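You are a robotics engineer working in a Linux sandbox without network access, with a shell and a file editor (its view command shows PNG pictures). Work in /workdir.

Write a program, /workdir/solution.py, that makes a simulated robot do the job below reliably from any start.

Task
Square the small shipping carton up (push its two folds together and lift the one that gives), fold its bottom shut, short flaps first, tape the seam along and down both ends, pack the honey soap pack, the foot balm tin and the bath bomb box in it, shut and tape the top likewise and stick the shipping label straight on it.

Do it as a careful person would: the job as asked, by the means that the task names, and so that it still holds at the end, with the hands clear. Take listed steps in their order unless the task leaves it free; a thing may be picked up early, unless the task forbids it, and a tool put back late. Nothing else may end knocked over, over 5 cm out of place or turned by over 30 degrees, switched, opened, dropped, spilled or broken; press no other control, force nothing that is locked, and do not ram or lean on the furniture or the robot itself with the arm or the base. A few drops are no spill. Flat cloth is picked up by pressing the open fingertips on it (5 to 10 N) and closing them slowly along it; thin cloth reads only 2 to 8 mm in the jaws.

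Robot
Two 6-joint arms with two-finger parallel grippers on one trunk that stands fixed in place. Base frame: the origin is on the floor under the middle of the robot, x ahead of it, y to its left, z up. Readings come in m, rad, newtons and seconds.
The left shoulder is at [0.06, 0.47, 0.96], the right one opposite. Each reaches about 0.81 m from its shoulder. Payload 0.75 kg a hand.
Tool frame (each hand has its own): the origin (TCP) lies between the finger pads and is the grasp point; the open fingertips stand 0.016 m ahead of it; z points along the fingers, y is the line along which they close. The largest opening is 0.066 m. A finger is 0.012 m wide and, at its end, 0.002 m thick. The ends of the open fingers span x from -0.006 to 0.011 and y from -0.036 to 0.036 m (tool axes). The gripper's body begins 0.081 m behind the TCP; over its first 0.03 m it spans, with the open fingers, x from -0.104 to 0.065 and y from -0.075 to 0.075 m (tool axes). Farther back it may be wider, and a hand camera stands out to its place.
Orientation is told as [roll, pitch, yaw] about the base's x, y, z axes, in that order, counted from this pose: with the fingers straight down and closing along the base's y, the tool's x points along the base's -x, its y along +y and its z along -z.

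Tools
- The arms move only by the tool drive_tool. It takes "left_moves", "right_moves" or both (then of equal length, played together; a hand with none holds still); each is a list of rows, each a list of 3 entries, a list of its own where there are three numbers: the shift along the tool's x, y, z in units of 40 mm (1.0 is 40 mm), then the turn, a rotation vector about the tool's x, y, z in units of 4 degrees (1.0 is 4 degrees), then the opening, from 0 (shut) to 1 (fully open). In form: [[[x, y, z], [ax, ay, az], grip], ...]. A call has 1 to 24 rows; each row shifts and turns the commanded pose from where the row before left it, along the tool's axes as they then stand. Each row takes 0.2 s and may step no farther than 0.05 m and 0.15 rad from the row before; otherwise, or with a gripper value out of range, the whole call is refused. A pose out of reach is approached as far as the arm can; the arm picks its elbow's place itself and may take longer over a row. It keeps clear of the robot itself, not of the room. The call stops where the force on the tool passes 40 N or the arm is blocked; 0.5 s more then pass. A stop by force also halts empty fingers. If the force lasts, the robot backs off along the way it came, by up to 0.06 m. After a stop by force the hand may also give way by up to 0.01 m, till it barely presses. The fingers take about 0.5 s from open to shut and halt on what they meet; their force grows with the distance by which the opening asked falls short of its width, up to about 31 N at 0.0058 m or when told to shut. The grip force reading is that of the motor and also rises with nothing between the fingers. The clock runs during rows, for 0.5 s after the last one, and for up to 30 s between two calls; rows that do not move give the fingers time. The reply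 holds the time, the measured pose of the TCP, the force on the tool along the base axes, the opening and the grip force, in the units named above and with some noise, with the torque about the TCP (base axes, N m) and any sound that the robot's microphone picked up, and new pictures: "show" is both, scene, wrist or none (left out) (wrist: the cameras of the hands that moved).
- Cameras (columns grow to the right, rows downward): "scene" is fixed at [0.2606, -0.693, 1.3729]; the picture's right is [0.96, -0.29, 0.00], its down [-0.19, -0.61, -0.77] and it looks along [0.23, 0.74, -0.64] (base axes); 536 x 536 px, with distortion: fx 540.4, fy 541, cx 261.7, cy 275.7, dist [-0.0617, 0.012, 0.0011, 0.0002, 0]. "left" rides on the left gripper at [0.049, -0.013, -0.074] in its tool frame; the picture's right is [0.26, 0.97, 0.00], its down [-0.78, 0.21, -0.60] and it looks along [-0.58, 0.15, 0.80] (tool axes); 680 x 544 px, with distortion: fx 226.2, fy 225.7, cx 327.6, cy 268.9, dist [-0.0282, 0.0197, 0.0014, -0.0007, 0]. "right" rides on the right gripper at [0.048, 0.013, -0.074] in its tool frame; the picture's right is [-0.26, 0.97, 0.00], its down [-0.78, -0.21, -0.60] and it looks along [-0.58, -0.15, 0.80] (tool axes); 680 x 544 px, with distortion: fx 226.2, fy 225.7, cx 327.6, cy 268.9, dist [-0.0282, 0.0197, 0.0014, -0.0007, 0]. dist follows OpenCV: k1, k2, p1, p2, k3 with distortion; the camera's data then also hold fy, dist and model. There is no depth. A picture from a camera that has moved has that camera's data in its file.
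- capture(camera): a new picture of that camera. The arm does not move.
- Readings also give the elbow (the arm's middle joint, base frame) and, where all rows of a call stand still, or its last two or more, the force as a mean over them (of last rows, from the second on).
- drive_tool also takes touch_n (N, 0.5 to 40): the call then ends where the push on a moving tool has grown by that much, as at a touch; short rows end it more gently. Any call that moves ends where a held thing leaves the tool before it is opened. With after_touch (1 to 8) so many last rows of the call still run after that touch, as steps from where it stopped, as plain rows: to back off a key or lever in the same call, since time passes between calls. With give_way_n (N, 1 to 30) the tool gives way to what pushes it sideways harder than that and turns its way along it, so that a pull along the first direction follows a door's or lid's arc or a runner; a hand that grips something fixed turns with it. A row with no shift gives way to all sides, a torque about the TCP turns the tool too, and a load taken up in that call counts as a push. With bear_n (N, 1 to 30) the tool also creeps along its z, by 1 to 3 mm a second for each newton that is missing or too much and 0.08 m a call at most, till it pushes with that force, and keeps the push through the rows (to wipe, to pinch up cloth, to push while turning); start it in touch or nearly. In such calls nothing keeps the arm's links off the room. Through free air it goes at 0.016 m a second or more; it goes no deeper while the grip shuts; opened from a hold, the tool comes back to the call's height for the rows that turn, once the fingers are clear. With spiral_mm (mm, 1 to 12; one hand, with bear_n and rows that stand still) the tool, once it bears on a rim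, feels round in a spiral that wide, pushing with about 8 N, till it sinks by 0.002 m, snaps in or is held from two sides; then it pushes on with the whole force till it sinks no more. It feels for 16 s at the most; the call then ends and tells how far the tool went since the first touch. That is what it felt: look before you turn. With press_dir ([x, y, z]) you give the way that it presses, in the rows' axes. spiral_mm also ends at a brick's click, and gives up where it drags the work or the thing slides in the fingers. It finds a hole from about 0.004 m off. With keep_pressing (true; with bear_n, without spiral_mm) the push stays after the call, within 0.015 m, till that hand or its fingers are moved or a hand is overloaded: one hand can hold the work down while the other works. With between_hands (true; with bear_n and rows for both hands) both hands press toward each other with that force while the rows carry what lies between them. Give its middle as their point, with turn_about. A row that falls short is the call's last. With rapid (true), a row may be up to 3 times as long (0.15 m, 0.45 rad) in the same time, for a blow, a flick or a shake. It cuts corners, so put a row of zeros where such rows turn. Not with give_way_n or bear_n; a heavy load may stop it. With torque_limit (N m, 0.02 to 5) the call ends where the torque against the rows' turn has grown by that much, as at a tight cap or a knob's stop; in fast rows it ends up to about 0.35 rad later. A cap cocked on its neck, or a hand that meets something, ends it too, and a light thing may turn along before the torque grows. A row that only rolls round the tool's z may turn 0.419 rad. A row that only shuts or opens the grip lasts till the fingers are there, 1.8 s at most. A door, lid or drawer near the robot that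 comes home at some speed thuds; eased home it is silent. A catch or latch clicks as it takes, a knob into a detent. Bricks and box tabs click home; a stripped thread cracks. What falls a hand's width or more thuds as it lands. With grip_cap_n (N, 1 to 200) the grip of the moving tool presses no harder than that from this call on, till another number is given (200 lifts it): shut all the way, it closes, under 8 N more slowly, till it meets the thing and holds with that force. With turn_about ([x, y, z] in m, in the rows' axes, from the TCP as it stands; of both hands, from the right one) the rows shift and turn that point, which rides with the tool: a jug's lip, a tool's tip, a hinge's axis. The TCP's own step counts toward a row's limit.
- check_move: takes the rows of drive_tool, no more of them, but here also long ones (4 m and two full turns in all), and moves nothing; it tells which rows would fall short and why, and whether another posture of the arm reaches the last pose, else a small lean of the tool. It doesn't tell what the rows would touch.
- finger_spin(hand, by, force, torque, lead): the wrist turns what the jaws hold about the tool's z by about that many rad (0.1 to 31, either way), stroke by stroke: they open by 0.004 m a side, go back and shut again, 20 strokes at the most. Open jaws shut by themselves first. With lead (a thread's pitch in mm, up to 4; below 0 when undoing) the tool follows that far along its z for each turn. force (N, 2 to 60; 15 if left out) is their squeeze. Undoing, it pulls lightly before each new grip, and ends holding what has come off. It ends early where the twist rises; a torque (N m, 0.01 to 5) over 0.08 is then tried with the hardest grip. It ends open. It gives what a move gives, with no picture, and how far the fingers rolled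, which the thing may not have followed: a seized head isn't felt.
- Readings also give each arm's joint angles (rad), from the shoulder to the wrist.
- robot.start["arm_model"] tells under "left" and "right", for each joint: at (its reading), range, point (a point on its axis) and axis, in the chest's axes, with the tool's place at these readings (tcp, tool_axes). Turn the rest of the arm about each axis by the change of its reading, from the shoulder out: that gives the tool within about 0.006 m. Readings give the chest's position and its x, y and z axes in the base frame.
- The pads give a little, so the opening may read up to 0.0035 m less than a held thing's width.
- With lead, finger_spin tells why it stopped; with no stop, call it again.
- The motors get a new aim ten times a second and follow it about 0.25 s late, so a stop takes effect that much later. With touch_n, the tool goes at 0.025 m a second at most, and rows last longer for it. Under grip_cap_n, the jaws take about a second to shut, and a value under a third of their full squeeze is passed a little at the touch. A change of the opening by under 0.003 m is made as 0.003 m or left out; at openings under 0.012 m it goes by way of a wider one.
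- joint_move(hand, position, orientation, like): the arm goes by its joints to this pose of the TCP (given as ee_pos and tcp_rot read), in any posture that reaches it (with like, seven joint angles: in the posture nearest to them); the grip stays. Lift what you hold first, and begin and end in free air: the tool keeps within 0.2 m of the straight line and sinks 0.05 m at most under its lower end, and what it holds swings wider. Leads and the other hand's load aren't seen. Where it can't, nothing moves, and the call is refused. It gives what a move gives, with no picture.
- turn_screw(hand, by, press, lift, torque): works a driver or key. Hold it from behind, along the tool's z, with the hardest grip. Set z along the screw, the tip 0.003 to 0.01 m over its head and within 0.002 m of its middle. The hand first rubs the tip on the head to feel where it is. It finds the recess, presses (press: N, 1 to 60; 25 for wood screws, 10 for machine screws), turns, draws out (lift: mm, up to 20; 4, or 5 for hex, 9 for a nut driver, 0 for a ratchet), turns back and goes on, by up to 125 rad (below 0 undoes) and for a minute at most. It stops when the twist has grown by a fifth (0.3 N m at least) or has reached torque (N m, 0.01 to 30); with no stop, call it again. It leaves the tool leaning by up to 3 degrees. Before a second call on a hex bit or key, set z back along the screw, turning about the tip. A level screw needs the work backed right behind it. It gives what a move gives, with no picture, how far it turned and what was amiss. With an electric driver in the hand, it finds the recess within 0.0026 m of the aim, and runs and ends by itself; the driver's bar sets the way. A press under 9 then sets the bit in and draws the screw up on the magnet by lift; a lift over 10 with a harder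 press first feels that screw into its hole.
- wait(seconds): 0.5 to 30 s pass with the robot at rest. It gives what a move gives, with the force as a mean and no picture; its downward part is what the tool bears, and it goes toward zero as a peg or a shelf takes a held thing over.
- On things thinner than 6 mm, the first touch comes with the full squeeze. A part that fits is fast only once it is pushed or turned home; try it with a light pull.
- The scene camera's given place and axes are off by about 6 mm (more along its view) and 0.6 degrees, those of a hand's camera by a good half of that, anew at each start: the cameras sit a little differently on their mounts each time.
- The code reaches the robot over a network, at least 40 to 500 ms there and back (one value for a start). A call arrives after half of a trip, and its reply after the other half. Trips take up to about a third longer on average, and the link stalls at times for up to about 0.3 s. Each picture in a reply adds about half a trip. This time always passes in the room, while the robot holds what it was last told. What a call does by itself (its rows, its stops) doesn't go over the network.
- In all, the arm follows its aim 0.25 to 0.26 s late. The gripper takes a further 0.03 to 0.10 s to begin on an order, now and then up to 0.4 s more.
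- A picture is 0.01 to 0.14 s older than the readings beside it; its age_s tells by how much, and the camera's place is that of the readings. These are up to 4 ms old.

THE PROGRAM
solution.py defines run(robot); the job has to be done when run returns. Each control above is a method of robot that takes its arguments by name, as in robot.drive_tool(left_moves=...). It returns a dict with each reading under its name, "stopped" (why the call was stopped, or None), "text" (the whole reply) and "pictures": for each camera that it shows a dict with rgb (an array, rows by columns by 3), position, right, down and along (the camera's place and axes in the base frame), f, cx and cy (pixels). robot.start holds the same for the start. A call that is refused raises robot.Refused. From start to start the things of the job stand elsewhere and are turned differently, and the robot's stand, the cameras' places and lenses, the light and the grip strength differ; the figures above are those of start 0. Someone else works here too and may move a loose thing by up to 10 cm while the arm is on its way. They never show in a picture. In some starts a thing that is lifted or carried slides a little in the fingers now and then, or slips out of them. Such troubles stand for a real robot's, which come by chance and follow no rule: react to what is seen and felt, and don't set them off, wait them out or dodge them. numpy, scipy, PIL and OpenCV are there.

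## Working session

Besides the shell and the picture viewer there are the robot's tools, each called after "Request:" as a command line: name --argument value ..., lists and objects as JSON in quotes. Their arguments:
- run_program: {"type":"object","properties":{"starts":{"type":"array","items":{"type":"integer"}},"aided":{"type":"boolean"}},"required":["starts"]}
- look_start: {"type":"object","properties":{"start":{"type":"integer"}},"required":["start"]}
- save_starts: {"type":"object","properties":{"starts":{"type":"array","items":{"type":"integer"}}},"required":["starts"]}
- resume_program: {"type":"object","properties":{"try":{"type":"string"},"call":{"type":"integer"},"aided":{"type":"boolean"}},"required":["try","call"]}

Start 0 reads:
time: 0.0
left_ee_pos: [0.3966, 0.238, 1.0239]
left_tcp_rot: [0.012, 0.017, -0.002]
left_ft_force: [0.3, 1.3, -0.7]
left_moment: [-0.02, 0.01, -0.02]
left_grip_width: 0.066
left_grasp_force: 0.1
left_joint angles: [0.604, 0.185, 0.0, 1.454, 0.0, 1.525, 0.6]
left_elbow: [0.154, 0.4049, 1.2442]
right_ee_pos: [0.2758, -0.0866, 1.0669]
right_tcp_rot: [-0.019, 0.01, 0.005]
right_ft_force: [-0.1, -0.7, 0.2]
right_moment: [-0.04, 0.02, 0.01]
right_grip_width: 0.066
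right_grasp_force: 0.2
right_joint angles: [1.058, 0.304, 0.0, 1.14, 0.002, 1.719, 1.052]
right_elbow: [0.1321, -0.342, 1.228]
chest position: [0.0001, -0.0001, 0.9598]
chest axes: [[1.0, -0.0002, 0.0], [0.0002, 1.0, 0.0], [0.0, 0.0, 1.0]]
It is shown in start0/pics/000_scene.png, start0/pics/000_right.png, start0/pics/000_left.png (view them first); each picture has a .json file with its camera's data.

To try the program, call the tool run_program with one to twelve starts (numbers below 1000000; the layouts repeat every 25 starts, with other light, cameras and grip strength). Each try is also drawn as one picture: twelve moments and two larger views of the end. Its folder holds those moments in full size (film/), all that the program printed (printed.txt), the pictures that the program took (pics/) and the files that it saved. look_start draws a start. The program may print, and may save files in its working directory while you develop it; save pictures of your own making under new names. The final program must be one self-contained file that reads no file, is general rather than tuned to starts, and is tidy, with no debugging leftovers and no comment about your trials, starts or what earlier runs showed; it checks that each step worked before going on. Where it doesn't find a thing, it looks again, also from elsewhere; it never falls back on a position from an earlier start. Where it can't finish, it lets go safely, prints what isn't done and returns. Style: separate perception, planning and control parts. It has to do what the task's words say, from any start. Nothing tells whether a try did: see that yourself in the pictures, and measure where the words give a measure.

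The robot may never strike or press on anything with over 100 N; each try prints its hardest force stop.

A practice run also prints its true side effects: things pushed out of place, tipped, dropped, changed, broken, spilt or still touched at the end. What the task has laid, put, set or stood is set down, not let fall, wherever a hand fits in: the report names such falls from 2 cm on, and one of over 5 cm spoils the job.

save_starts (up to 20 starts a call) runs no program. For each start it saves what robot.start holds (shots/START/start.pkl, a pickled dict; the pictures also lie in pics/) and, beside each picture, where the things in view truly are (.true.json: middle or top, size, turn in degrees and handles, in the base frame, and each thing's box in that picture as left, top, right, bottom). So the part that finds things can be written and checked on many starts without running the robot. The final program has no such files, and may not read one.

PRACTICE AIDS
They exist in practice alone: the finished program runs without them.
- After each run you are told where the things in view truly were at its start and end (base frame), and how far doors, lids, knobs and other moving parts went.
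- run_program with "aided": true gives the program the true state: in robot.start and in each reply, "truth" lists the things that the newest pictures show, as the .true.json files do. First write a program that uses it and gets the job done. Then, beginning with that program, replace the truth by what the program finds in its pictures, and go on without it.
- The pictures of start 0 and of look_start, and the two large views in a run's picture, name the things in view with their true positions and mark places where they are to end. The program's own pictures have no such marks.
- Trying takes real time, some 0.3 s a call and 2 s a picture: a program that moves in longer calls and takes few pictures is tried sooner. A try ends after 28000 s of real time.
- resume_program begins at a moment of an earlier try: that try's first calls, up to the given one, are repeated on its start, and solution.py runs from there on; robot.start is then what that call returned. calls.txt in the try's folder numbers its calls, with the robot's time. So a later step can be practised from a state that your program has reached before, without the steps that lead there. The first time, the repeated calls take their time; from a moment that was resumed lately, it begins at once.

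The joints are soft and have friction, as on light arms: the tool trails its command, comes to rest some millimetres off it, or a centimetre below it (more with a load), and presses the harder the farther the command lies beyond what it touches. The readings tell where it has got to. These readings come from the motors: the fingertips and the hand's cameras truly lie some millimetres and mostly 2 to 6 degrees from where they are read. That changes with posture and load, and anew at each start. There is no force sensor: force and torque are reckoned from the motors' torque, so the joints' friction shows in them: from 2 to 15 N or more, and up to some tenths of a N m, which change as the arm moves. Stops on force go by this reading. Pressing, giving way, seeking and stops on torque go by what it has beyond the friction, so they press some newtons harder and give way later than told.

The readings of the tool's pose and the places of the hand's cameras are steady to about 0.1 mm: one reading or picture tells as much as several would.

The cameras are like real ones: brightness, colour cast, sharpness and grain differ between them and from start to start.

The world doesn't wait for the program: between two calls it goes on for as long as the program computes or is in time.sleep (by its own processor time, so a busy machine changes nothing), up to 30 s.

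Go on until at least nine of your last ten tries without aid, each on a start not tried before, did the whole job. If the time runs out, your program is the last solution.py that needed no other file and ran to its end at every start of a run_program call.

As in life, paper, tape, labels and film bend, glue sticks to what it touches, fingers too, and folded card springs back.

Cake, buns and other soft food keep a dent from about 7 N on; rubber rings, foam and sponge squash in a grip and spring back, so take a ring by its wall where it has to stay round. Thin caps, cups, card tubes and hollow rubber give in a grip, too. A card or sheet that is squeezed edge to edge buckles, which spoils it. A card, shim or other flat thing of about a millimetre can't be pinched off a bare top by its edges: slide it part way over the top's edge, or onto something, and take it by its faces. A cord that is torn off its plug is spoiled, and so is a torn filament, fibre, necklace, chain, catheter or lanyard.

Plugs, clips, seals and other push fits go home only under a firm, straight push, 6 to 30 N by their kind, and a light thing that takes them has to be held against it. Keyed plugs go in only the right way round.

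```bash
cd /workdir; ls -laR . | head -50; cat start0/pics/*.json; nproc; free -g; python3 -V; pip list 2>/dev/null
```

```text
.:
total 16
drwxr-xr-x  4 agent agent 4096 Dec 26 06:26 .
drwxr-xr-x 22 root  root  4096 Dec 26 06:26 ..
drwxr-xr-x  2 agent agent 4096 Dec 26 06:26 pics
drwxr-xr-x  3 agent agent 4096 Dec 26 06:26 start0

./pics:
total 8
drwxr-xr-x 2 agent agent 4096 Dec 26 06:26 .
drwxr-xr-x 4 agent agent 4096 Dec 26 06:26 ..

./start0:
total 12
drwxr-xr-x 3 agent agent 4096 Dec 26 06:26 .
drwxr-xr-x 4 agent agent 4096 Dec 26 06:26 ..
drwxr-xr-x 2 agent agent 4096 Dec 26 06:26 pics

./start0/pics:
total 1324
drwxr-xr-x 2 agent agent   4096 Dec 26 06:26 .
drwxr-xr-x 3 agent agent   4096 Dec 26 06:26 ..
-rw-r--r-- 1 agent agent    274 Jan  1  1970 000_left.json
-rw-r--r-- 1 agent agent 473779 Jan  1  1970 000_left.png
-rw-r--r-- 1 agent agent    279 Jan  1  1970 000_right.json
-rw-r--r-- 1 agent agent 469431 Jan  1  1970 000_right.png
-rw-r--r-- 1 agent agent    275 Jan  1  1970 000_scene.json
-rw-r--r-- 1 agent agent 385924 Jan  1  1970 000_scene.png
{"position": [0.3495, 0.2241, 1.0992], "right": [-0.2541, 0.967, 0.0179], "down": [0.7864, 0.1958, 0.586], "along": [0.5631, 0.163, -0.8102], "f": 226.2, "cx": 327.6, "cy": 268.9, "fy": 225.7, "dist": [-0.0282, 0.0197, 0.0014, -0.0007, 0], "model": "radial", "age_s": 0.046}{"position": [0.2266, -0.0737, 1.1415], "right": [0.2513, 0.9677, -0.0191], "down": [0.783, -0.1916, 0.5918], "along": [0.5691, -0.1637, -0.8059], "f": 226.2, "cx": 327.6, "cy": 268.9, "fy": 225.7, "dist": [-0.0282, 0.0197, 0.0014, -0.0007, 0], "model": "radial", "age_s": 0.025}{"position": [0.2606, -0.693, 1.3729], "right": [0.9562, -0.2928, 0.0], "down": [-0.1872, -0.6113, -0.7689], "along": [0.2251, 0.7352, -0.6393], "f": 540.4, "cx": 261.7,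 "cy": 275.7, "fy": 541.0, "dist": [-0.0617, 0.012, 0.0011, 0.0002, 0], "model": "radial", "age_s": 0.032}2
               total        used        free      shared  buff/cache   available
Mem:               3           0           3           0           0           3
Swap:              0           0           0
Python 3.13.15
```

View /workdir/start0/pics/000_scene.png

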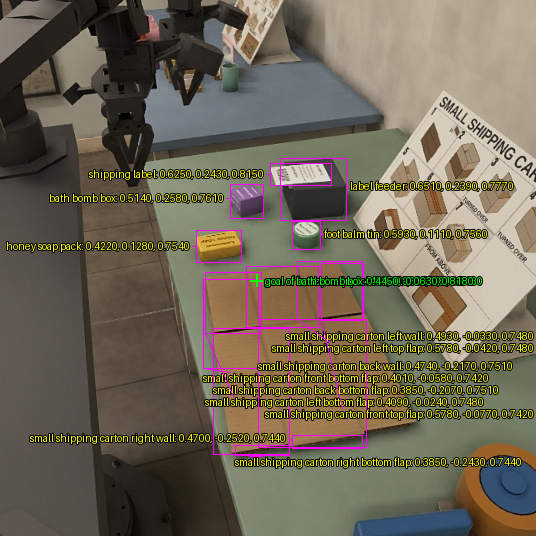

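View /workdir/start0/pics/000_left.png

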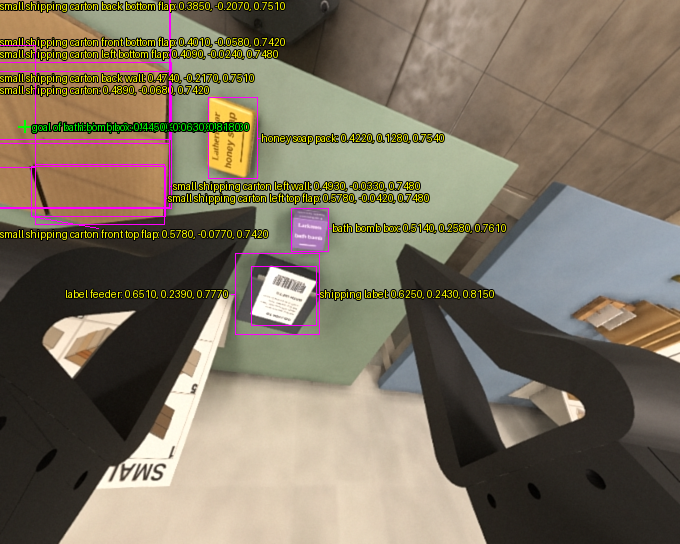

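View /workdir/start0/pics/000_right.png

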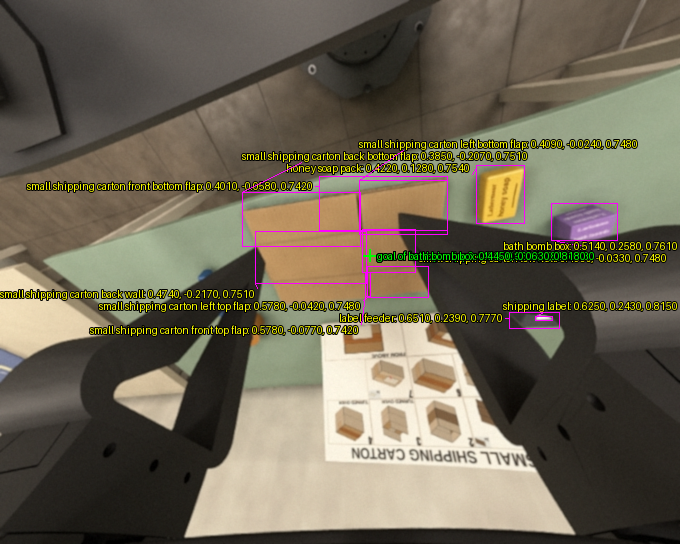

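Request:
save_starts --starts '[0,1,2,3,4,5,6,7,8,9,10,11,12,13,14,15,16,17,18,19]'

```text
shots/0: start.pkl, pics/000_scene.true.json, pics/000_right.true.json, pics/000_left.true.json
shots/1: start.pkl, pics/000_scene.true.json, pics/000_right.true.json, pics/000_left.true.json
shots/2: start.pkl, pics/000_scene.true.json, pics/000_right.true.json, pics/000_left.true.json
shots/3: start.pkl, pics/000_scene.true.json, pics/000_right.true.json, pics/000_left.true.json
shots/4: start.pkl, pics/000_scene.true.json, pics/000_right.true.json, pics/000_left.true.json
shots/5: start.pkl, pics/000_scene.true.json, pics/000_right.true.json, pics/000_left.true.json
shots/6: start.pkl, pics/000_scene.true.json, pics/000_right.true.json, pics/000_left.true.json
shots/7: start.pkl, pics/000_scene.true.json, pics/000_right.true.json, pics/000_left.true.json
shots/8: start.pkl, pics/000_scene.true.json, pics/000_right.true.json, pics/000_left.true.json
shots/9: start.pkl, pics/000_scene.true.json, pics/000_right.true.json, pics/000_left.true.json
shots/10: start.pkl, pics/000_scene.true.json, pics/000_right.true.json, pics/000_left.true.json
shots/11: start.pkl, pics/000_scene.true.json, pics/000_right.true.json, pics/000_left.true.json
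shots/12: start.pkl, pics/000_scene.true.json, pics/000_right.true.json, pics/000_left.true.json
shots/13: start.pkl, pics/000_scene.true.json, pics/000_right.true.json, pics/000_left.true.json
shots/14: start.pkl, pics/000_scene.true.json, pics/000_right.true.json, pics/000_left.true.json
shots/15: start.pkl, pics/000_scene.true.json, pics/000_right.true.json, pics/000_left.true.json
shots/16: start.pkl, pics/000_scene.true.json, pics/000_right.true.json, pics/000_left.true.json
shots/17: start.pkl, pics/000_scene.true.json, pics/000_right.true.json, pics/000_left.true.json
shots/18: start.pkl, pics/000_scene.true.json, pics/000_right.true.json, pics/000_left.true.json
shots/19: start.pkl, pics/000_scene.true.json, pics/000_right.true.json, pics/000_left.true.json
```

Request:
look_start --start 1

```text
time: 0.0
left_ee_pos: [0.282, 0.0663, 1.0749]
left_tcp_rot: [0.02, 0.01, -0.005]
left_ft_force: [0.7, -0.2, 0.1]
left_moment: [-0.01, 0.0, 0.02]
left_grip_width: 0.0661
left_grasp_force: 0.0
left_joint angles: [1.068, 0.4, 0.0, 0.965, 0.0, 1.799, 1.063]
left_elbow: [0.143, 0.3199, 1.2129]
right_ee_pos: [0.3042, -0.1813, 1.0741]
right_tcp_rot: [-0.014, 0.011, 0.003]
right_ft_force: [0.2, -0.5, 0.6]
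right_moment: [0.01, 0.0, 0.0]
right_grip_width: 0.0661
right_grasp_force: 0.2
right_joint angles: [0.869, 0.077, 0.0, 1.429, 0.0, 1.653, 0.866]
right_elbow: [0.113, -0.407, 1.2539]
chest position: [0.0, -0.0, 0.9599]
chest axes: [[1.0, -0.0002, 0.0], [0.0002, 1.0, 0.0], [0.0, 0.0, 1.0]]
pictures: runs/002_start1/pics/000_scene.png, runs/002_start1/pics/000_right.png, runs/002_start1/pics/000_left.png
```

```bash
cd /workdir; cat shots/0/pics/000_scene.true.json | python3 -m json.tool --compact | sed 's/},{/},\n{/g'; python3 -c "
import pickle
d=pickle.load(open('shots/0/start.pkl','rb'))
for k,v in d.items():
    if k=='pictures':
        for c,p in v.items(): print(c,{a:(b if a!='rgb' else b.shape) for a,b in p.items()})
    else: print(k,':',v)
"; python3 -c "import numpy,scipy,cv2,PIL;print(numpy.__version__,scipy.__version__,cv2.__version__,PIL.__version__)"; python3 -c "import matplotlib"; python3 -c "import mujoco"; which gcc g++
```

```text
{"time_s":0.0,"things":[{"name":"small shipping carton","centre":[0.489,-0.068,0.742],"size":[0.22,0.101,0.004],"yaw":-96.0,"tilt":0,"foot_top_z":[0.74,0.743]},
{"name":"honey soap pack","centre":[0.422,0.128,0.754],"size":[0.08,0.05,0.028],"yaw":-180.0,"tilt":0,"foot_top_z":[0.74,0.768],"box":[196,230,241,262]},
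{"name":"small shipping carton inside","top":[0.445,-0.063,0.818],"size":[0.208,0.138],"yaw":-96.0},
{"name":"foot balm tin","centre":[0.593,0.111,0.756],"size":[0.054,0.054,0.031],"yaw":-70.0,"tilt":0,"foot_top_z":[0.74,0.771],"box":[292,221,320,249]},
{"name":"bath bomb box","centre":[0.514,0.258,0.761],"size":[0.052,0.052,0.042],"yaw":99.0,"tilt":0,"foot_top_z":[0.74,0.782],"box":[230,184,263,218]},
{"name":"shipping label","centre":[0.625,0.243,0.815],"size":[0.076,0.114,0.0],"yaw":-98.0,"tilt":0,"foot_top_z":[0.814,0.816],"box":[270,163,331,185]},
{"name":"small shipping carton front bottom flap","centre":[0.401,-0.058,0.742],"handles":[[0.375,-0.02,0.742]],"moves":"turns","axis":[0.11,0.99,0.0],"pivot":[0.439,-0.062,0.742],"now":0.0,"shut_open":[90.0,0.0],"box":[203,279,258,368]},
{"name":"small shipping carton back bottom flap","centre":[0.385,-0.207,0.751],"handles":[[0.352,-0.239,0.751]],"moves":"turns","axis":[-0.11,-0.99,0.0],"pivot":[0.423,-0.211,0.751],"now":0.0,"shut_open":[90.0,0.0],"box":[213,328,289,454]},
{"name":"small shipping carton left bottom flap","centre":[0.409,-0.024,0.748],"handles":[[0.377,-0.044,0.749]],"moves":"turns","axis":[-0.11,-0.99,0.03],"pivot":[0.447,-0.028,0.748],"now":0.0,"shut_open":[90.0,0.0],"box":[205,272,261,333]},
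{"name":"label feeder","centre":[0.651,0.239,0.777],"size":[0.12,0.118,0.075],"yaw":-98.0,"tilt":0,"foot_top_z":[0.74,0.815],"box":[280,158,346,220]},
{"name":"small shipping carton right bottom flap","centre":[0.385,-0.243,0.744],"handles":[[0.358,-0.216,0.744]],"moves":"turns","axis":[0.11,0.99,-0.03],"pivot":[0.423,-0.247,0.744],"now":-0.0,"shut_open":[90.0,0.0],"box":[235,445,289,455]},
{"name":"small shipping carton left wall","centre":[0.493,-0.033,0.748],"moves":"turns","axis":[-0.99,0.11,0.0],"pivot":[0.485,-0.107,0.749],"now":2.0,"shut_open":[90.0,0.0],"box":[246,266,318,327]},
{"name":"small shipping carton back wall","centre":[0.474,-0.217,0.751],"moves":"turns","axis":[-0.99,0.11,0.0],"pivot":[0.462,-0.326,0.749],"now":178.0,"shut_open":[90.0,0.0],"box":[258,319,366,447]},
{"name":"small shipping carton right wall","centre":[0.47,-0.252,0.744],"moves":"turns","axis":[-0.99,0.11,0.0],"pivot":[0.478,-0.177,0.743],"now":2.0,"shut_open":[90.0,0.0],"box":[292,435,362,448]},
{"name":"small shipping carton left top flap","centre":[0.578,-0.042,0.748],"handles":[[0.607,-0.045,0.748]],"moves":"turns","axis":[0.11,0.99,-0.03],"pivot":[0.54,-0.038,0.748],"now":0.0,"shut_open":[90.0,0.0],"box":[297,261,362,319]},
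{"name":"small shipping carton front top flap","centre":[0.578,-0.077,0.742],"handles":[[0.607,-0.08,0.742]],"moves":"turns","axis":[-0.11,-0.99,0.0],"pivot":[0.54,-0.073,0.742],"now":0.0,"shut_open":[90.0,0.0],"box":[321,263,363,320]}]}
stopped : None
text : time: 0.0
left_ee_pos: [0.3966, 0.238, 1.0239]
left_tcp_rot: [0.012, 0.017, -0.002]
left_ft_force: [0.3, 1.3, -0.7]
left_moment: [-0.02, 0.01, -0.02]
left_grip_width: 0.066
left_grasp_force: 0.1
left_joint angles: [0.604, 0.185, 0.0, 1.454, 0.0, 1.525, 0.6]
left_elbow: [0.154, 0.4049, 1.2442]
right_ee_pos: [0.2758, -0.0866, 1.0669]
right_tcp_rot: [-0.019, 0.01, 0.005]
right_ft_force: [-0.1, -0.7, 0.2]
right_moment: [-0.04, 0.02, 0.01]
right_grip_width: 0.066
right_grasp_force: 0.2
right_joint angles: [1.058, 0.304, 0.0, 1.14, 0.002, 1.719, 1.052]
right_elbow: [0.1321, -0.342, 1.228]
chest position: [0.0001, -0.0001, 0.9598]
chest axes: [[1.0, -0.0002, 0.0], [0.0002, 1.0, 0.0], [0.0, 0.0, 1.0]]
time : 0.0
left_ee_pos : [0.3966, 0.238, 1.0239]
left_tcp_rot : [0.012, 0.017, -0.002]
left_ft_force : [0.3, 1.3, -0.7]
left_moment : [-0.02, 0.01, -0.02]
left_grip_width : 0.066
left_grasp_force : 0.1
left_joint angles : [0.604, 0.185, 0.0, 1.454, 0.0, 1.525, 0.6]
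left_elbow : [0.154, 0.4049, 1.2442]
right_ee_pos : [0.2758, -0.0866, 1.0669]
right_tcp_rot : [-0.019, 0.01, 0.005]
right_ft_force : [-0.1, -0.7, 0.2]
right_moment : [-0.04, 0.02, 0.01]
right_grip_width : 0.066
right_grasp_force : 0.2
right_joint angles : [1.058, 0.304, 0.0, 1.14, 0.002, 1.719, 1.052]
right_elbow : [0.1321, -0.342, 1.228]
chest position : [0.0001, -0.0001, 0.9598]
chest axes : [[1.0, -0.0002, 0.0], [0.0002, 1.0, 0.0], [0.0, 0.0, 1.0]]
scene {'position': array([ 0.2606, -0.693 ,  1.3729]), 'right': array([ 0.9562, -0.2928,  0.    ]), 'down': array([-0.1872, -0.6113, -0.7689]), 'along': array([ 0.2251,  0.7352, -0.6393]), 'f': 540.4, 'cx': 261.7, 'cy': 275.7, 'fy': 541.0, 'dist': array([-0.0617,  0.012 ,  0.0011,  0.0002,  0.    ]), 'model': 'radial', 'age_s': 0.032, 'rgb': (536, 536, 3)}
right {'position': array([ 0.2266, -0.0737,  1.1415]), 'right': array([ 0.2513,  0.9677, -0.0191]), 'down': array([ 0.783 , -0.1916,  0.5918]), 'along': array([ 0.5691, -0.1637, -0.8059]), 'f': 226.2, 'cx': 327.6, 'cy': 268.9, 'fy': 225.7, 'dist': array([-0.0282,  0.0197,  0.0014, -0.0007,  0.    ]), 'model': 'radial', 'age_s': 0.025, 'rgb': (544, 680, 3)}
left {'position': array([0.3495, 0.2241, 1.0992]), 'right': array([-0.2541,  0.967 ,  0.0179]), 'down': array([0.7864, 0.1958, 0.586 ]), 'along': array([ 0.5631,  0.163 , -0.8102]), 'f': 226.2, 'cx': 327.6, 'cy': 268.9, 'fy': 225.7, 'dist': array([-0.0282,  0.0197,  0.0014, -0.0007,  0.    ]), 'model': 'radial', 'age_s': 0.046, 'rgb': (544, 680, 3)}
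arm_model : {'left': {'at': [0.60371, 0.18518, 0.0, 1.45316, 0.00052, 1.52542, 0.60092], 'range': [[-3.05433, 3.05433], [-1.81514, 1.22173], [0.0, 0.0], [0.03491, 3.10669], [-3.05433, 3.05433], [-1.8326, 2.19911], [-3.05433, 3.05433]], 'point': [[0.06, 0.47, -0.048], [0.06, 0.47, 0.0], [0.06, 0.47, 0.0], [0.1537, 0.4054, 0.2839], [0.3179, 0.2921, 0.2704], [0.4001, 0.2355, 0.2636], [0.3981, 0.2368, 0.1589]], 'axis': [[0.0, 0.0, -1.0], [0.5677, 0.8233, 0.0], [0.0, 0.0, 0.0], [0.5677, 0.8233, 0.0], [-0.8214, 0.5664, 0.0676], [0.5676, 0.8233, -0.0006], [0.0187, -0.0122, 0.9998]], 'slides': [False, False, False, False, False, False, False], 'tcp': [0.3964, 0.2379, 0.0639], 'tool_axes': [[-0.9998, 0.0019, 0.0179], [0.0021, 0.9999, 0.0122], [-0.0179, 0.0122, -0.9998]]}, 'right': {'at': [1.05802, 0.30369, 0.0, 1.1404, 0.00122, 1.71932, 1.05243], 'range': [[-3.05433, 3.05433], [-1.81514, 1.22173], [0.0, 0.0], [0.03491, 3.10669], [-3.05433, 3.05433], [-1.8326, 2.19911], [-3.05433, 3.05433]], 'point': [[0.06, -0.47, -0.0481], [0.06, -0.47, 0.0], [0.06, -0.47, 0.0], [0.1319, -0.3423, 0.2685], [0.2292, -0.1694, 0.2937], [0.2779, -0.083, 0.3064], [0.2766, -0.0849, 0.2016]], 'axis': [[0.0, 0.0, 1.0], [-0.8714, 0.4906, 0.0], [0.0, 0.0, 0.0], [-0.8714, 0.4906, 0.0], [0.4866, 0.8644, 0.1264], [-0.8715, 0.4904, 0.0013], [-0.0118, -0.0185, -0.9998]], 'slides': [False, False, False, False, False, False, False], 'tcp': [0.2756, -0.0867, 0.1067], 'tool_axes': [[-0.9999, -0.005, 0.0111], [-0.0052, 0.9998, -0.0184], [-0.011, -0.0185, -0.9998]]}}
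2.3.5 1.16.1 4.12.0 12.3.0Traceback (most recent call last):
  File "<string>", line 1, in <module>
    import matplotlib
ModuleNotFoundError: No module named 'matplotlib'
which: no gcc in (/usr/local/sbin:/usr/local/bin:/usr/sbin:/usr/bin:/sbin:/bin)
which: no g++ in (/usr/local/sbin:/usr/local/bin:/usr/sbin:/usr/bin:/sbin:/bin)
```

View /workdir/runs/002_start1/pics/000_scene.png

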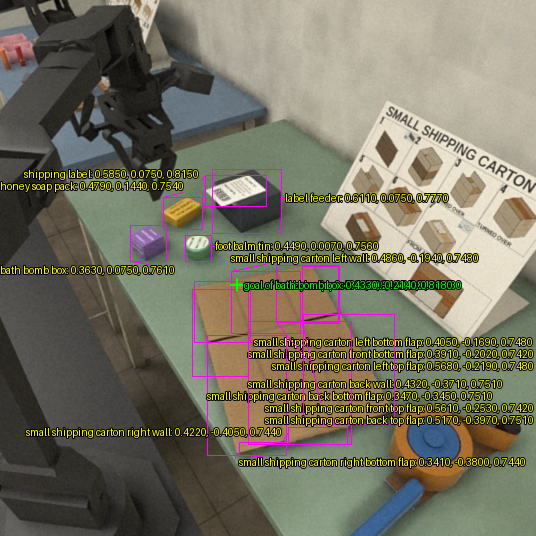

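Request:
save_starts --starts '[20,21,22,23,24]'

```text
shots/20: start.pkl, pics/000_scene.true.json, pics/000_right.true.json, pics/000_left.true.json
shots/21: start.pkl, pics/000_scene.true.json, pics/000_right.true.json, pics/000_left.true.json
shots/22: start.pkl, pics/000_scene.true.json, pics/000_right.true.json, pics/000_left.true.json
shots/23: start.pkl, pics/000_scene.true.json, pics/000_right.true.json, pics/000_left.true.json
shots/24: start.pkl, pics/000_scene.true.json, pics/000_right.true.json, pics/000_left.true.json
```

View /tmp/m0.png

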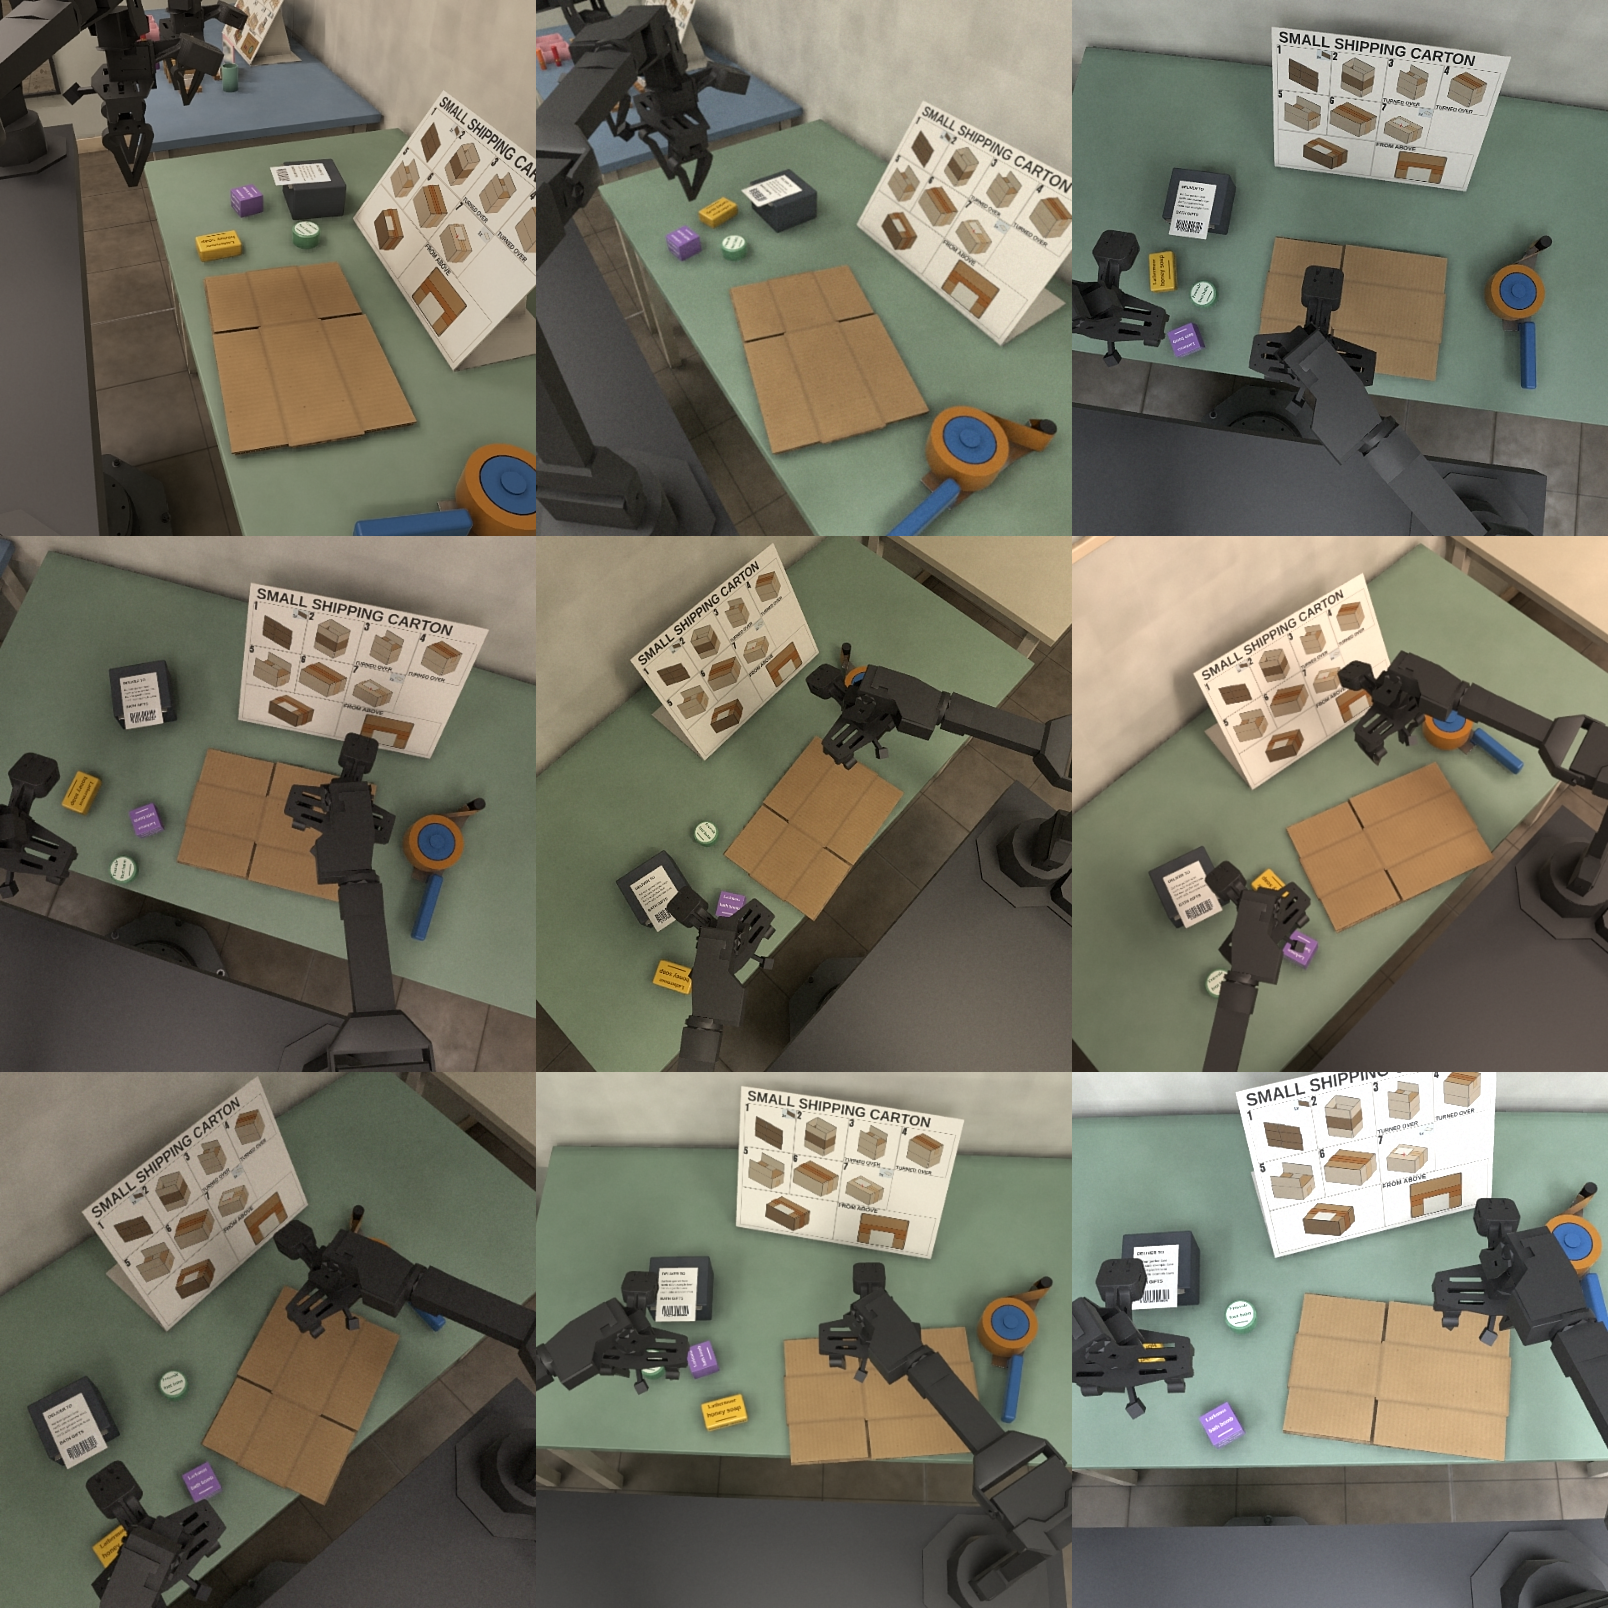

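```bash
cd /workdir; python3 - <<'E'
import json,glob,pickle
names={}
for s in range(25):
    T={}
    for c in ('scene','left','right'):
        for t in json.load(open(f'shots/{s}/pics/000_{c}.true.json'))['things']:
            T[t['name']]=t
    d=pickle.load(open(f'shots/{s}/start.pkl','rb'))
    for n,t in T.items(): names.setdefault(n,[]).append((s,t))
    def f(n):
        t=T.get(n)
        return '-' if not t else f"{t['centre'][0]:.3f},{t['centre'][1]:.3f},{t['yaw']:.0f}"
    tg=[n for n in T if 'tape' in n]
    print(s,'C',f('small shipping carton'),T['small shipping carton']['size'],T['small shipping carton']['foot_top_z'][0],'|G',[f(n) for n in tg if 'yaw' in T[n] and 'centre' in T[n]],'|L',f('shipping label'),'|s',f('honey soap pack'),'|t',f('foot balm tin'),'|b',f('bath bomb box'),'cam',d['pictures']['scene']['position'].round(2),d['pictures']['scene']['f'])
for n,l in names.items(): print(n,len(l),l[0][1] if 'carton' not in n else '')
E
```

```text
0 C 0.489,-0.068,-96 [0.22, 0.101, 0.004] 0.74 |G [] |L 0.625,0.243,-98 |s 0.422,0.128,-180 |t 0.593,0.111,-70 |b 0.514,0.258,99 cam [ 0.26 -0.69  1.37] 540.4Traceback (most recent call last):
  File "<stdin>", line 14, in <module>
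KeyError: 'small shipping carton'
```

```bash
cd /workdir; cat > /tmp/tab.py <<'E'
import json,glob,pickle
names={}
for s in range(25):
    T={}
    for c in ('scene','left','right'):
        for t in json.load(open(f'shots/{s}/pics/000_{c}.true.json'))['things']:
            T[t['name']]=t
    d=pickle.load(open(f'shots/{s}/start.pkl','rb'))
    for n,t in T.items(): names.setdefault(n,[]).append((s,t))
    def f(n):
        t=T.get(n)
        return '-' if not t else f"{t['centre'][0]:.3f},{t['centre'][1]:.3f},{t.get('yaw',0):.0f}"
    tg=[n for n in T if 'tape' in n]
    print(s,'C',f('small shipping carton'),f('small shipping carton back wall'),T.get('small shipping carton inside',{}).get('size'),T['honey soap pack']['foot_top_z'][0] if 'honey soap pack' in T else None,'|G',[f(n) for n in tg if 'yaw' in T[n] and 'centre' in T[n]],'|L',f('shipping label'),'|s',f('honey soap pack'),'|t',f('foot balm tin'),'|b',f('bath bomb box'),'cam',d['pictures']['scene']['position'].round(2),d['pictures']['scene']['f'])
for n,l in names.items(): print(n,len(l),l[0][1] if 'carton' not in n else '')
E
python3 /tmp/tab.py
```

```text
0 C 0.489,-0.068,-96 0.474,-0.217,0 [0.208, 0.138] 0.74 |G [] |L 0.625,0.243,-98 |s 0.422,0.128,-180 |t 0.593,0.111,-70 |b 0.514,0.258,99 cam [ 0.26 -0.69  1.37] 540.4
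1 C - 0.432,-0.371,0 [0.208, 0.138] 0.74 |G [] |L 0.585,0.075,-90 |s 0.479,0.144,-164 |t 0.449,0.007,46 |b 0.363,0.075,100 cam [ 0.13 -0.76  1.43] 498.6
2 C 0.445,-0.145,-90 0.445,-0.295,0 [0.208, 0.138] 0.74 |G [] |L 0.585,0.125,-90 |s 0.461,0.181,15 |t 0.426,0.086,-16 |b 0.329,0.103,121 cam [ 0.31 -0.19  1.76] 494.3
3 C 0.489,-0.165,-86 0.499,-0.315,0 [0.208, 0.138] 0.74 |G ['0.506,-0.556,-4'] |L 0.641,0.100,-63 |s 0.432,0.169,175 |t 0.309,0.027,12 |b 0.416,0.016,128 cam [ 0.28 -0.27  1.77] 509.0
4 C 0.441,-0.173,-83 0.460,-0.322,0 [0.208, 0.138] 0.74 |G ['0.554,-0.596,5'] |L 0.561,0.109,-102 |s 0.434,0.201,27 |t 0.610,-0.058,176 |b 0.452,0.019,-149 cam [0.25 0.04 1.83] 495.5
5 C 0.416,-0.253,-110 0.365,-0.394,0 [0.208, 0.138] 0.74 |G [] |L 0.572,0.047,-107 |s 0.484,-0.078,-1 |t 0.418,0.122,-98 |b 0.357,-0.032,17 cam [0.09 0.15 2.07] 679.9
6 C 0.390,-0.249,-65 0.452,-0.385,0 [0.208, 0.138] 0.74 |G ['0.494,-0.592,-2'] |L 0.603,0.062,-99 |s 0.405,0.117,-91 |t 0.579,-0.127,-105 |b 0.397,-0.058,-100 cam [ 0.21 -0.05  1.81] 579.5
7 C 0.393,-0.236,-84 0.408,-0.385,0 [0.208, 0.138] 0.74 |G ['0.501,-0.560,-12'] |L 0.568,0.092,-87 |s 0.350,-0.011,-73 |t 0.442,0.138,-98 |b 0.453,0.040,22 cam [-0.01 -0.18  2.01] 679.9
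8 C 0.437,-0.221,-99 0.414,-0.369,0 [0.208, 0.138] 0.74 |G ['0.613,-0.618,4'] |L 0.580,0.115,-87 |s 0.460,0.146,117 |t 0.528,-0.024,-78 |b 0.337,0.000,-60 cam [ 0.15 -0.17  1.74] 597.1
9 C 0.511,-0.163,-112 0.456,-0.302,0 [0.208, 0.138] 0.74 |G [] |L 0.596,0.081,-68 |s 0.459,0.250,117 |t 0.479,0.039,-75 |b 0.565,0.243,146 cam [0.16 0.77 1.69] 679.9
10 C 0.348,-0.210,-77 0.381,-0.356,0 [0.208, 0.138] 0.74 |G ['0.420,-0.632,7'] |L 0.495,0.053,-93 |s 0.281,0.097,72 |t 0.549,-0.169,134 |b 0.386,0.113,51 cam [ 0.17 -0.15  1.75] 543.8
11 C 0.308,-0.136,-69 0.363,-0.276,0 [0.208, 0.138] 0.74 |G [] |L 0.536,0.133,-87 |s 0.302,0.186,66 |t 0.411,0.065,78 |b 0.399,0.168,129 cam [-0.13 -0.17  2.02] 679.9
12 C - 0.445,-0.295,0 [0.208, 0.138] 0.74 |G [] |L 0.585,0.125,-90 |s 0.385,0.106,3 |t 0.340,0.031,69 |b 0.366,0.178,-86 cam [ 0.33 -0.32  1.74] 526.5
13 C - 0.407,-0.306,0 [0.208, 0.138] 0.74 |G [] |L 0.535,0.212,-93 |s 0.395,0.269,-20 |t 0.383,0.039,147 |b 0.485,0.061,40 cam [ 0.14 -0.23  1.76] 615.6
14 C 0.335,-0.177,-91 0.332,-0.327,0 [0.208, 0.138] 0.74 |G ['0.489,-0.536,5'] |L 0.553,0.100,-72 |s 0.343,0.198,47 |t 0.526,-0.030,-90 |b 0.361,0.015,-120 cam [ 0.06 -0.1   1.74] 588.2
15 C 0.510,-0.153,-95 0.496,-0.302,0 [0.208, 0.138] 0.74 |G [] |L 0.585,0.125,-90 |s 0.471,0.200,155 |t 0.486,0.040,83 |b 0.318,0.090,85 cam [ 0.29 -0.03  1.74] 602.1
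16 C 0.384,-0.177,-75 0.423,-0.321,0 [0.208, 0.138] 0.74 |G ['0.503,-0.479,20'] |L 0.559,0.199,-126 |s 0.380,0.146,56 |t 0.399,0.015,31 |b 0.575,-0.165,-1 cam [0.27 0.19 1.73] 497.2
17 C 0.384,-0.078,-105 0.346,-0.223,0 [0.208, 0.138] 0.74 |G [] |L 0.527,0.173,-91 |s 0.411,0.216,-53 |t 0.562,0.058,4 |b 0.279,0.129,-89 cam [0.   0.11 2.02] 679.9
18 C 0.453,-0.266,-23 0.591,-0.324,0 [0.208, 0.138] 0.74 |G [] |L 0.572,-0.024,-101 |s 0.423,0.132,119 |t 0.374,-0.065,-134 |b 0.379,0.036,95 cam [ 0.28 -0.05  1.76] 512.4
19 C 0.416,-0.154,-103 0.383,-0.300,0 [0.208, 0.138] 0.74 |G [] |L 0.538,0.065,-104 |s 0.427,0.233,-160 |t 0.281,0.182,-169 |b 0.349,0.082,51 cam [0.28 0.16 1.72] 511.4
20 C 0.484,-0.137,-91 0.481,-0.287,0 [0.208, 0.138] 0.74 |G [] |L 0.638,0.168,-94 |s 0.511,0.233,-38 |t 0.496,0.086,97 |b 0.411,0.114,-94 cam [0.24 0.38 1.89] 653.8
21 C 0.483,-0.086,-72 0.529,-0.229,0 [0.208, 0.138] 0.74 |G [] |L 0.616,0.242,-80 |s 0.493,0.230,92 |t 0.580,0.115,-29 |b 0.450,0.118,-85 cam [ 0.3  -0.24  1.71] 637.0
22 C 0.360,-0.250,-73 0.404,-0.393,0 [0.208, 0.138] 0.74 |G [] |L 0.527,0.004,-93 |s 0.302,0.173,-173 |t 0.417,0.165,135 |b 0.330,0.012,-98 cam [ 0.   -0.09  2.09] 679.9
23 C - 0.291,-0.418,0 [0.208, 0.138] 0.74 |G ['0.435,-0.573,8'] |L 0.508,-0.089,-77 |s 0.324,0.055,82 |t 0.443,0.112,151 |b 0.415,-0.082,15 cam [0.08 0.08 1.93] 403.8
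24 C 0.495,-0.095,-90 0.495,-0.245,0 [0.208, 0.138] 0.74 |G [] |L 0.635,0.175,-90 |s 0.468,0.212,178 |t 0.471,0.292,-18 |b 0.580,0.068,89 cam [0.25 0.4  1.91] 626.8
small shipping carton 21 
honey soap pack 25 {'name': 'honey soap pack', 'centre': [0.422, 0.128, 0.754], 'size': [0.08, 0.05, 0.028], 'yaw': -180.0, 'tilt': 0, 'foot_top_z': [0.74, 0.768], 'box': [476, 165, 524, 223]}
small shipping carton inside 25 
foot balm tin 25 {'name': 'foot balm tin', 'centre': [0.593, 0.111, 0.756], 'size': [0.054, 0.054, 0.031], 'yaw': -70.0, 'tilt': 0, 'foot_top_z': [0.74, 0.771]}
bath bomb box 25 {'name': 'bath bomb box', 'centre': [0.514, 0.258, 0.761], 'size': [0.052, 0.052, 0.042], 'yaw': 99.0, 'tilt': 0, 'foot_top_z': [0.74, 0.782], 'box': [551, 203, 617, 240]}
shipping label 25 {'name': 'shipping label', 'centre': [0.625, 0.243, 0.815], 'size': [0.076, 0.114, 0.0], 'yaw': -98.0, 'tilt': 0, 'foot_top_z': [0.814, 0.816], 'box': [535, 316, 552, 320]}
small shipping carton front bottom flap 24 
small shipping carton back bottom flap 25 
small shipping carton left bottom flap 24 
label feeder 19 {'name': 'label feeder', 'centre': [0.651, 0.239, 0.777], 'size': [0.12, 0.118, 0.075], 'yaw': -98.0, 'tilt': 0, 'foot_top_z': [0.74, 0.815], 'box': [509, 312, 559, 328]}
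small shipping carton right bottom flap 2 
small shipping carton left wall 24 
small shipping carton back wall 25 
small shipping carton right wall 2 
small shipping carton left top flap 25 
small shipping carton front top flap 25 
small shipping carton back top flap 22 
blue tape gun 9 {'name': 'blue tape gun', 'centre': [0.506, -0.556, 0.769], 'size': [0.307, 0.125, 0.058], 'yaw': -4.0, 'tilt': 0, 'foot_top_z': [0.74, 0.798], 'handles': [[0.411, -0.567, 0.769]], 'box': [72, 85, 250, 307]}
leaflet 8 {'name': 'leaflet', 'centre': [0.803, -0.29, 0.873], 'size': [0.42, 0.193, 0.265], 'yaw': -85.0, 'tilt': 0, 'foot_top_z': [0.74, 1.005], 'box': [281, 255, 607, 499]}
short divider 4 {'name': 'short divider', 'centre': [0.525, 0.92, 0.762], 'size': [0.003, 0.054, 0.034], 'yaw': -90.0, 'tilt': 0, 'foot_top_z': [0.745, 0.779]}
bamboo wall panel 3 {'name': 'bamboo wall panel', 'centre': [0.525, 1.0, 0.773], 'size': [0.008, 0.11, 0.056], 'yaw': -90.0, 'tilt': 0, 'foot_top_z': [0.745, 0.801]}
green brush cup 1 {'name': 'green brush cup', 'centre': [0.5, 0.795, 0.777], 'size': [0.05, 0.05, 0.075], 'yaw': -90.0, 'tilt': 0, 'foot_top_z': [0.74, 0.815]}
long slotted block 1 {'name': 'long slotted block', 'centre': [0.375, 0.905, 0.747], 'size': [0.21, 0.07, 0.015], 'yaw': -90.0, 'tilt': 0, 'foot_top_z': [0.74, 0.755]}
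```

```bash
cd /workdir; python3 - <<'E'
from PIL import Image
W=Image.new('RGB',(400*4,400*4))
for i in range(16):
    W.paste(Image.open(f'shots/{9+i}/pics/000_scene.png').resize((400,400),Image.LANCZOS),(400*(i%4),400*(i//4)))
W.save(f'/tmp/m1.png')
E
cat shots/3/pics/000_right.true.json | sed 's/}, {/},\n{/g' | grep -v carton
```

```text
{"name": "honey soap pack", "centre": [0.432, 0.169, 0.754], "size": [0.08, 0.05, 0.028], "yaw": 175.0, "tilt": 0, "foot_top_z": [0.74, 0.768]},
{"name": "foot balm tin", "centre": [0.309, 0.027, 0.756], "size": [0.054, 0.054, 0.031], "yaw": 12.0, "tilt": 0, "foot_top_z": [0.74, 0.771]},
{"name": "bath bomb box", "centre": [0.416, 0.016, 0.761], "size": [0.052, 0.052, 0.042], "yaw": 128.0, "tilt": 0, "foot_top_z": [0.74, 0.782]},
{"name": "shipping label", "centre": [0.641, 0.1, 0.815], "size": [0.076, 0.114, 0.0], "yaw": -63.0, "tilt": 0, "foot_top_z": [0.814, 0.816]},
{"name": "blue tape gun", "centre": [0.506, -0.556, 0.769], "size": [0.307, 0.125, 0.058], "yaw": -4.0, "tilt": 0, "foot_top_z": [0.74, 0.798], "handles": [[0.411, -0.567, 0.769]], "box": [72, 85, 250, 307]},
{"name": "leaflet", "centre": [0.803, -0.29, 0.873], "size": [0.42, 0.193, 0.265], "yaw": -85.0, "tilt": 0, "foot_top_z": [0.74, 1.005], "box": [281, 255, 607, 499]}]}
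```

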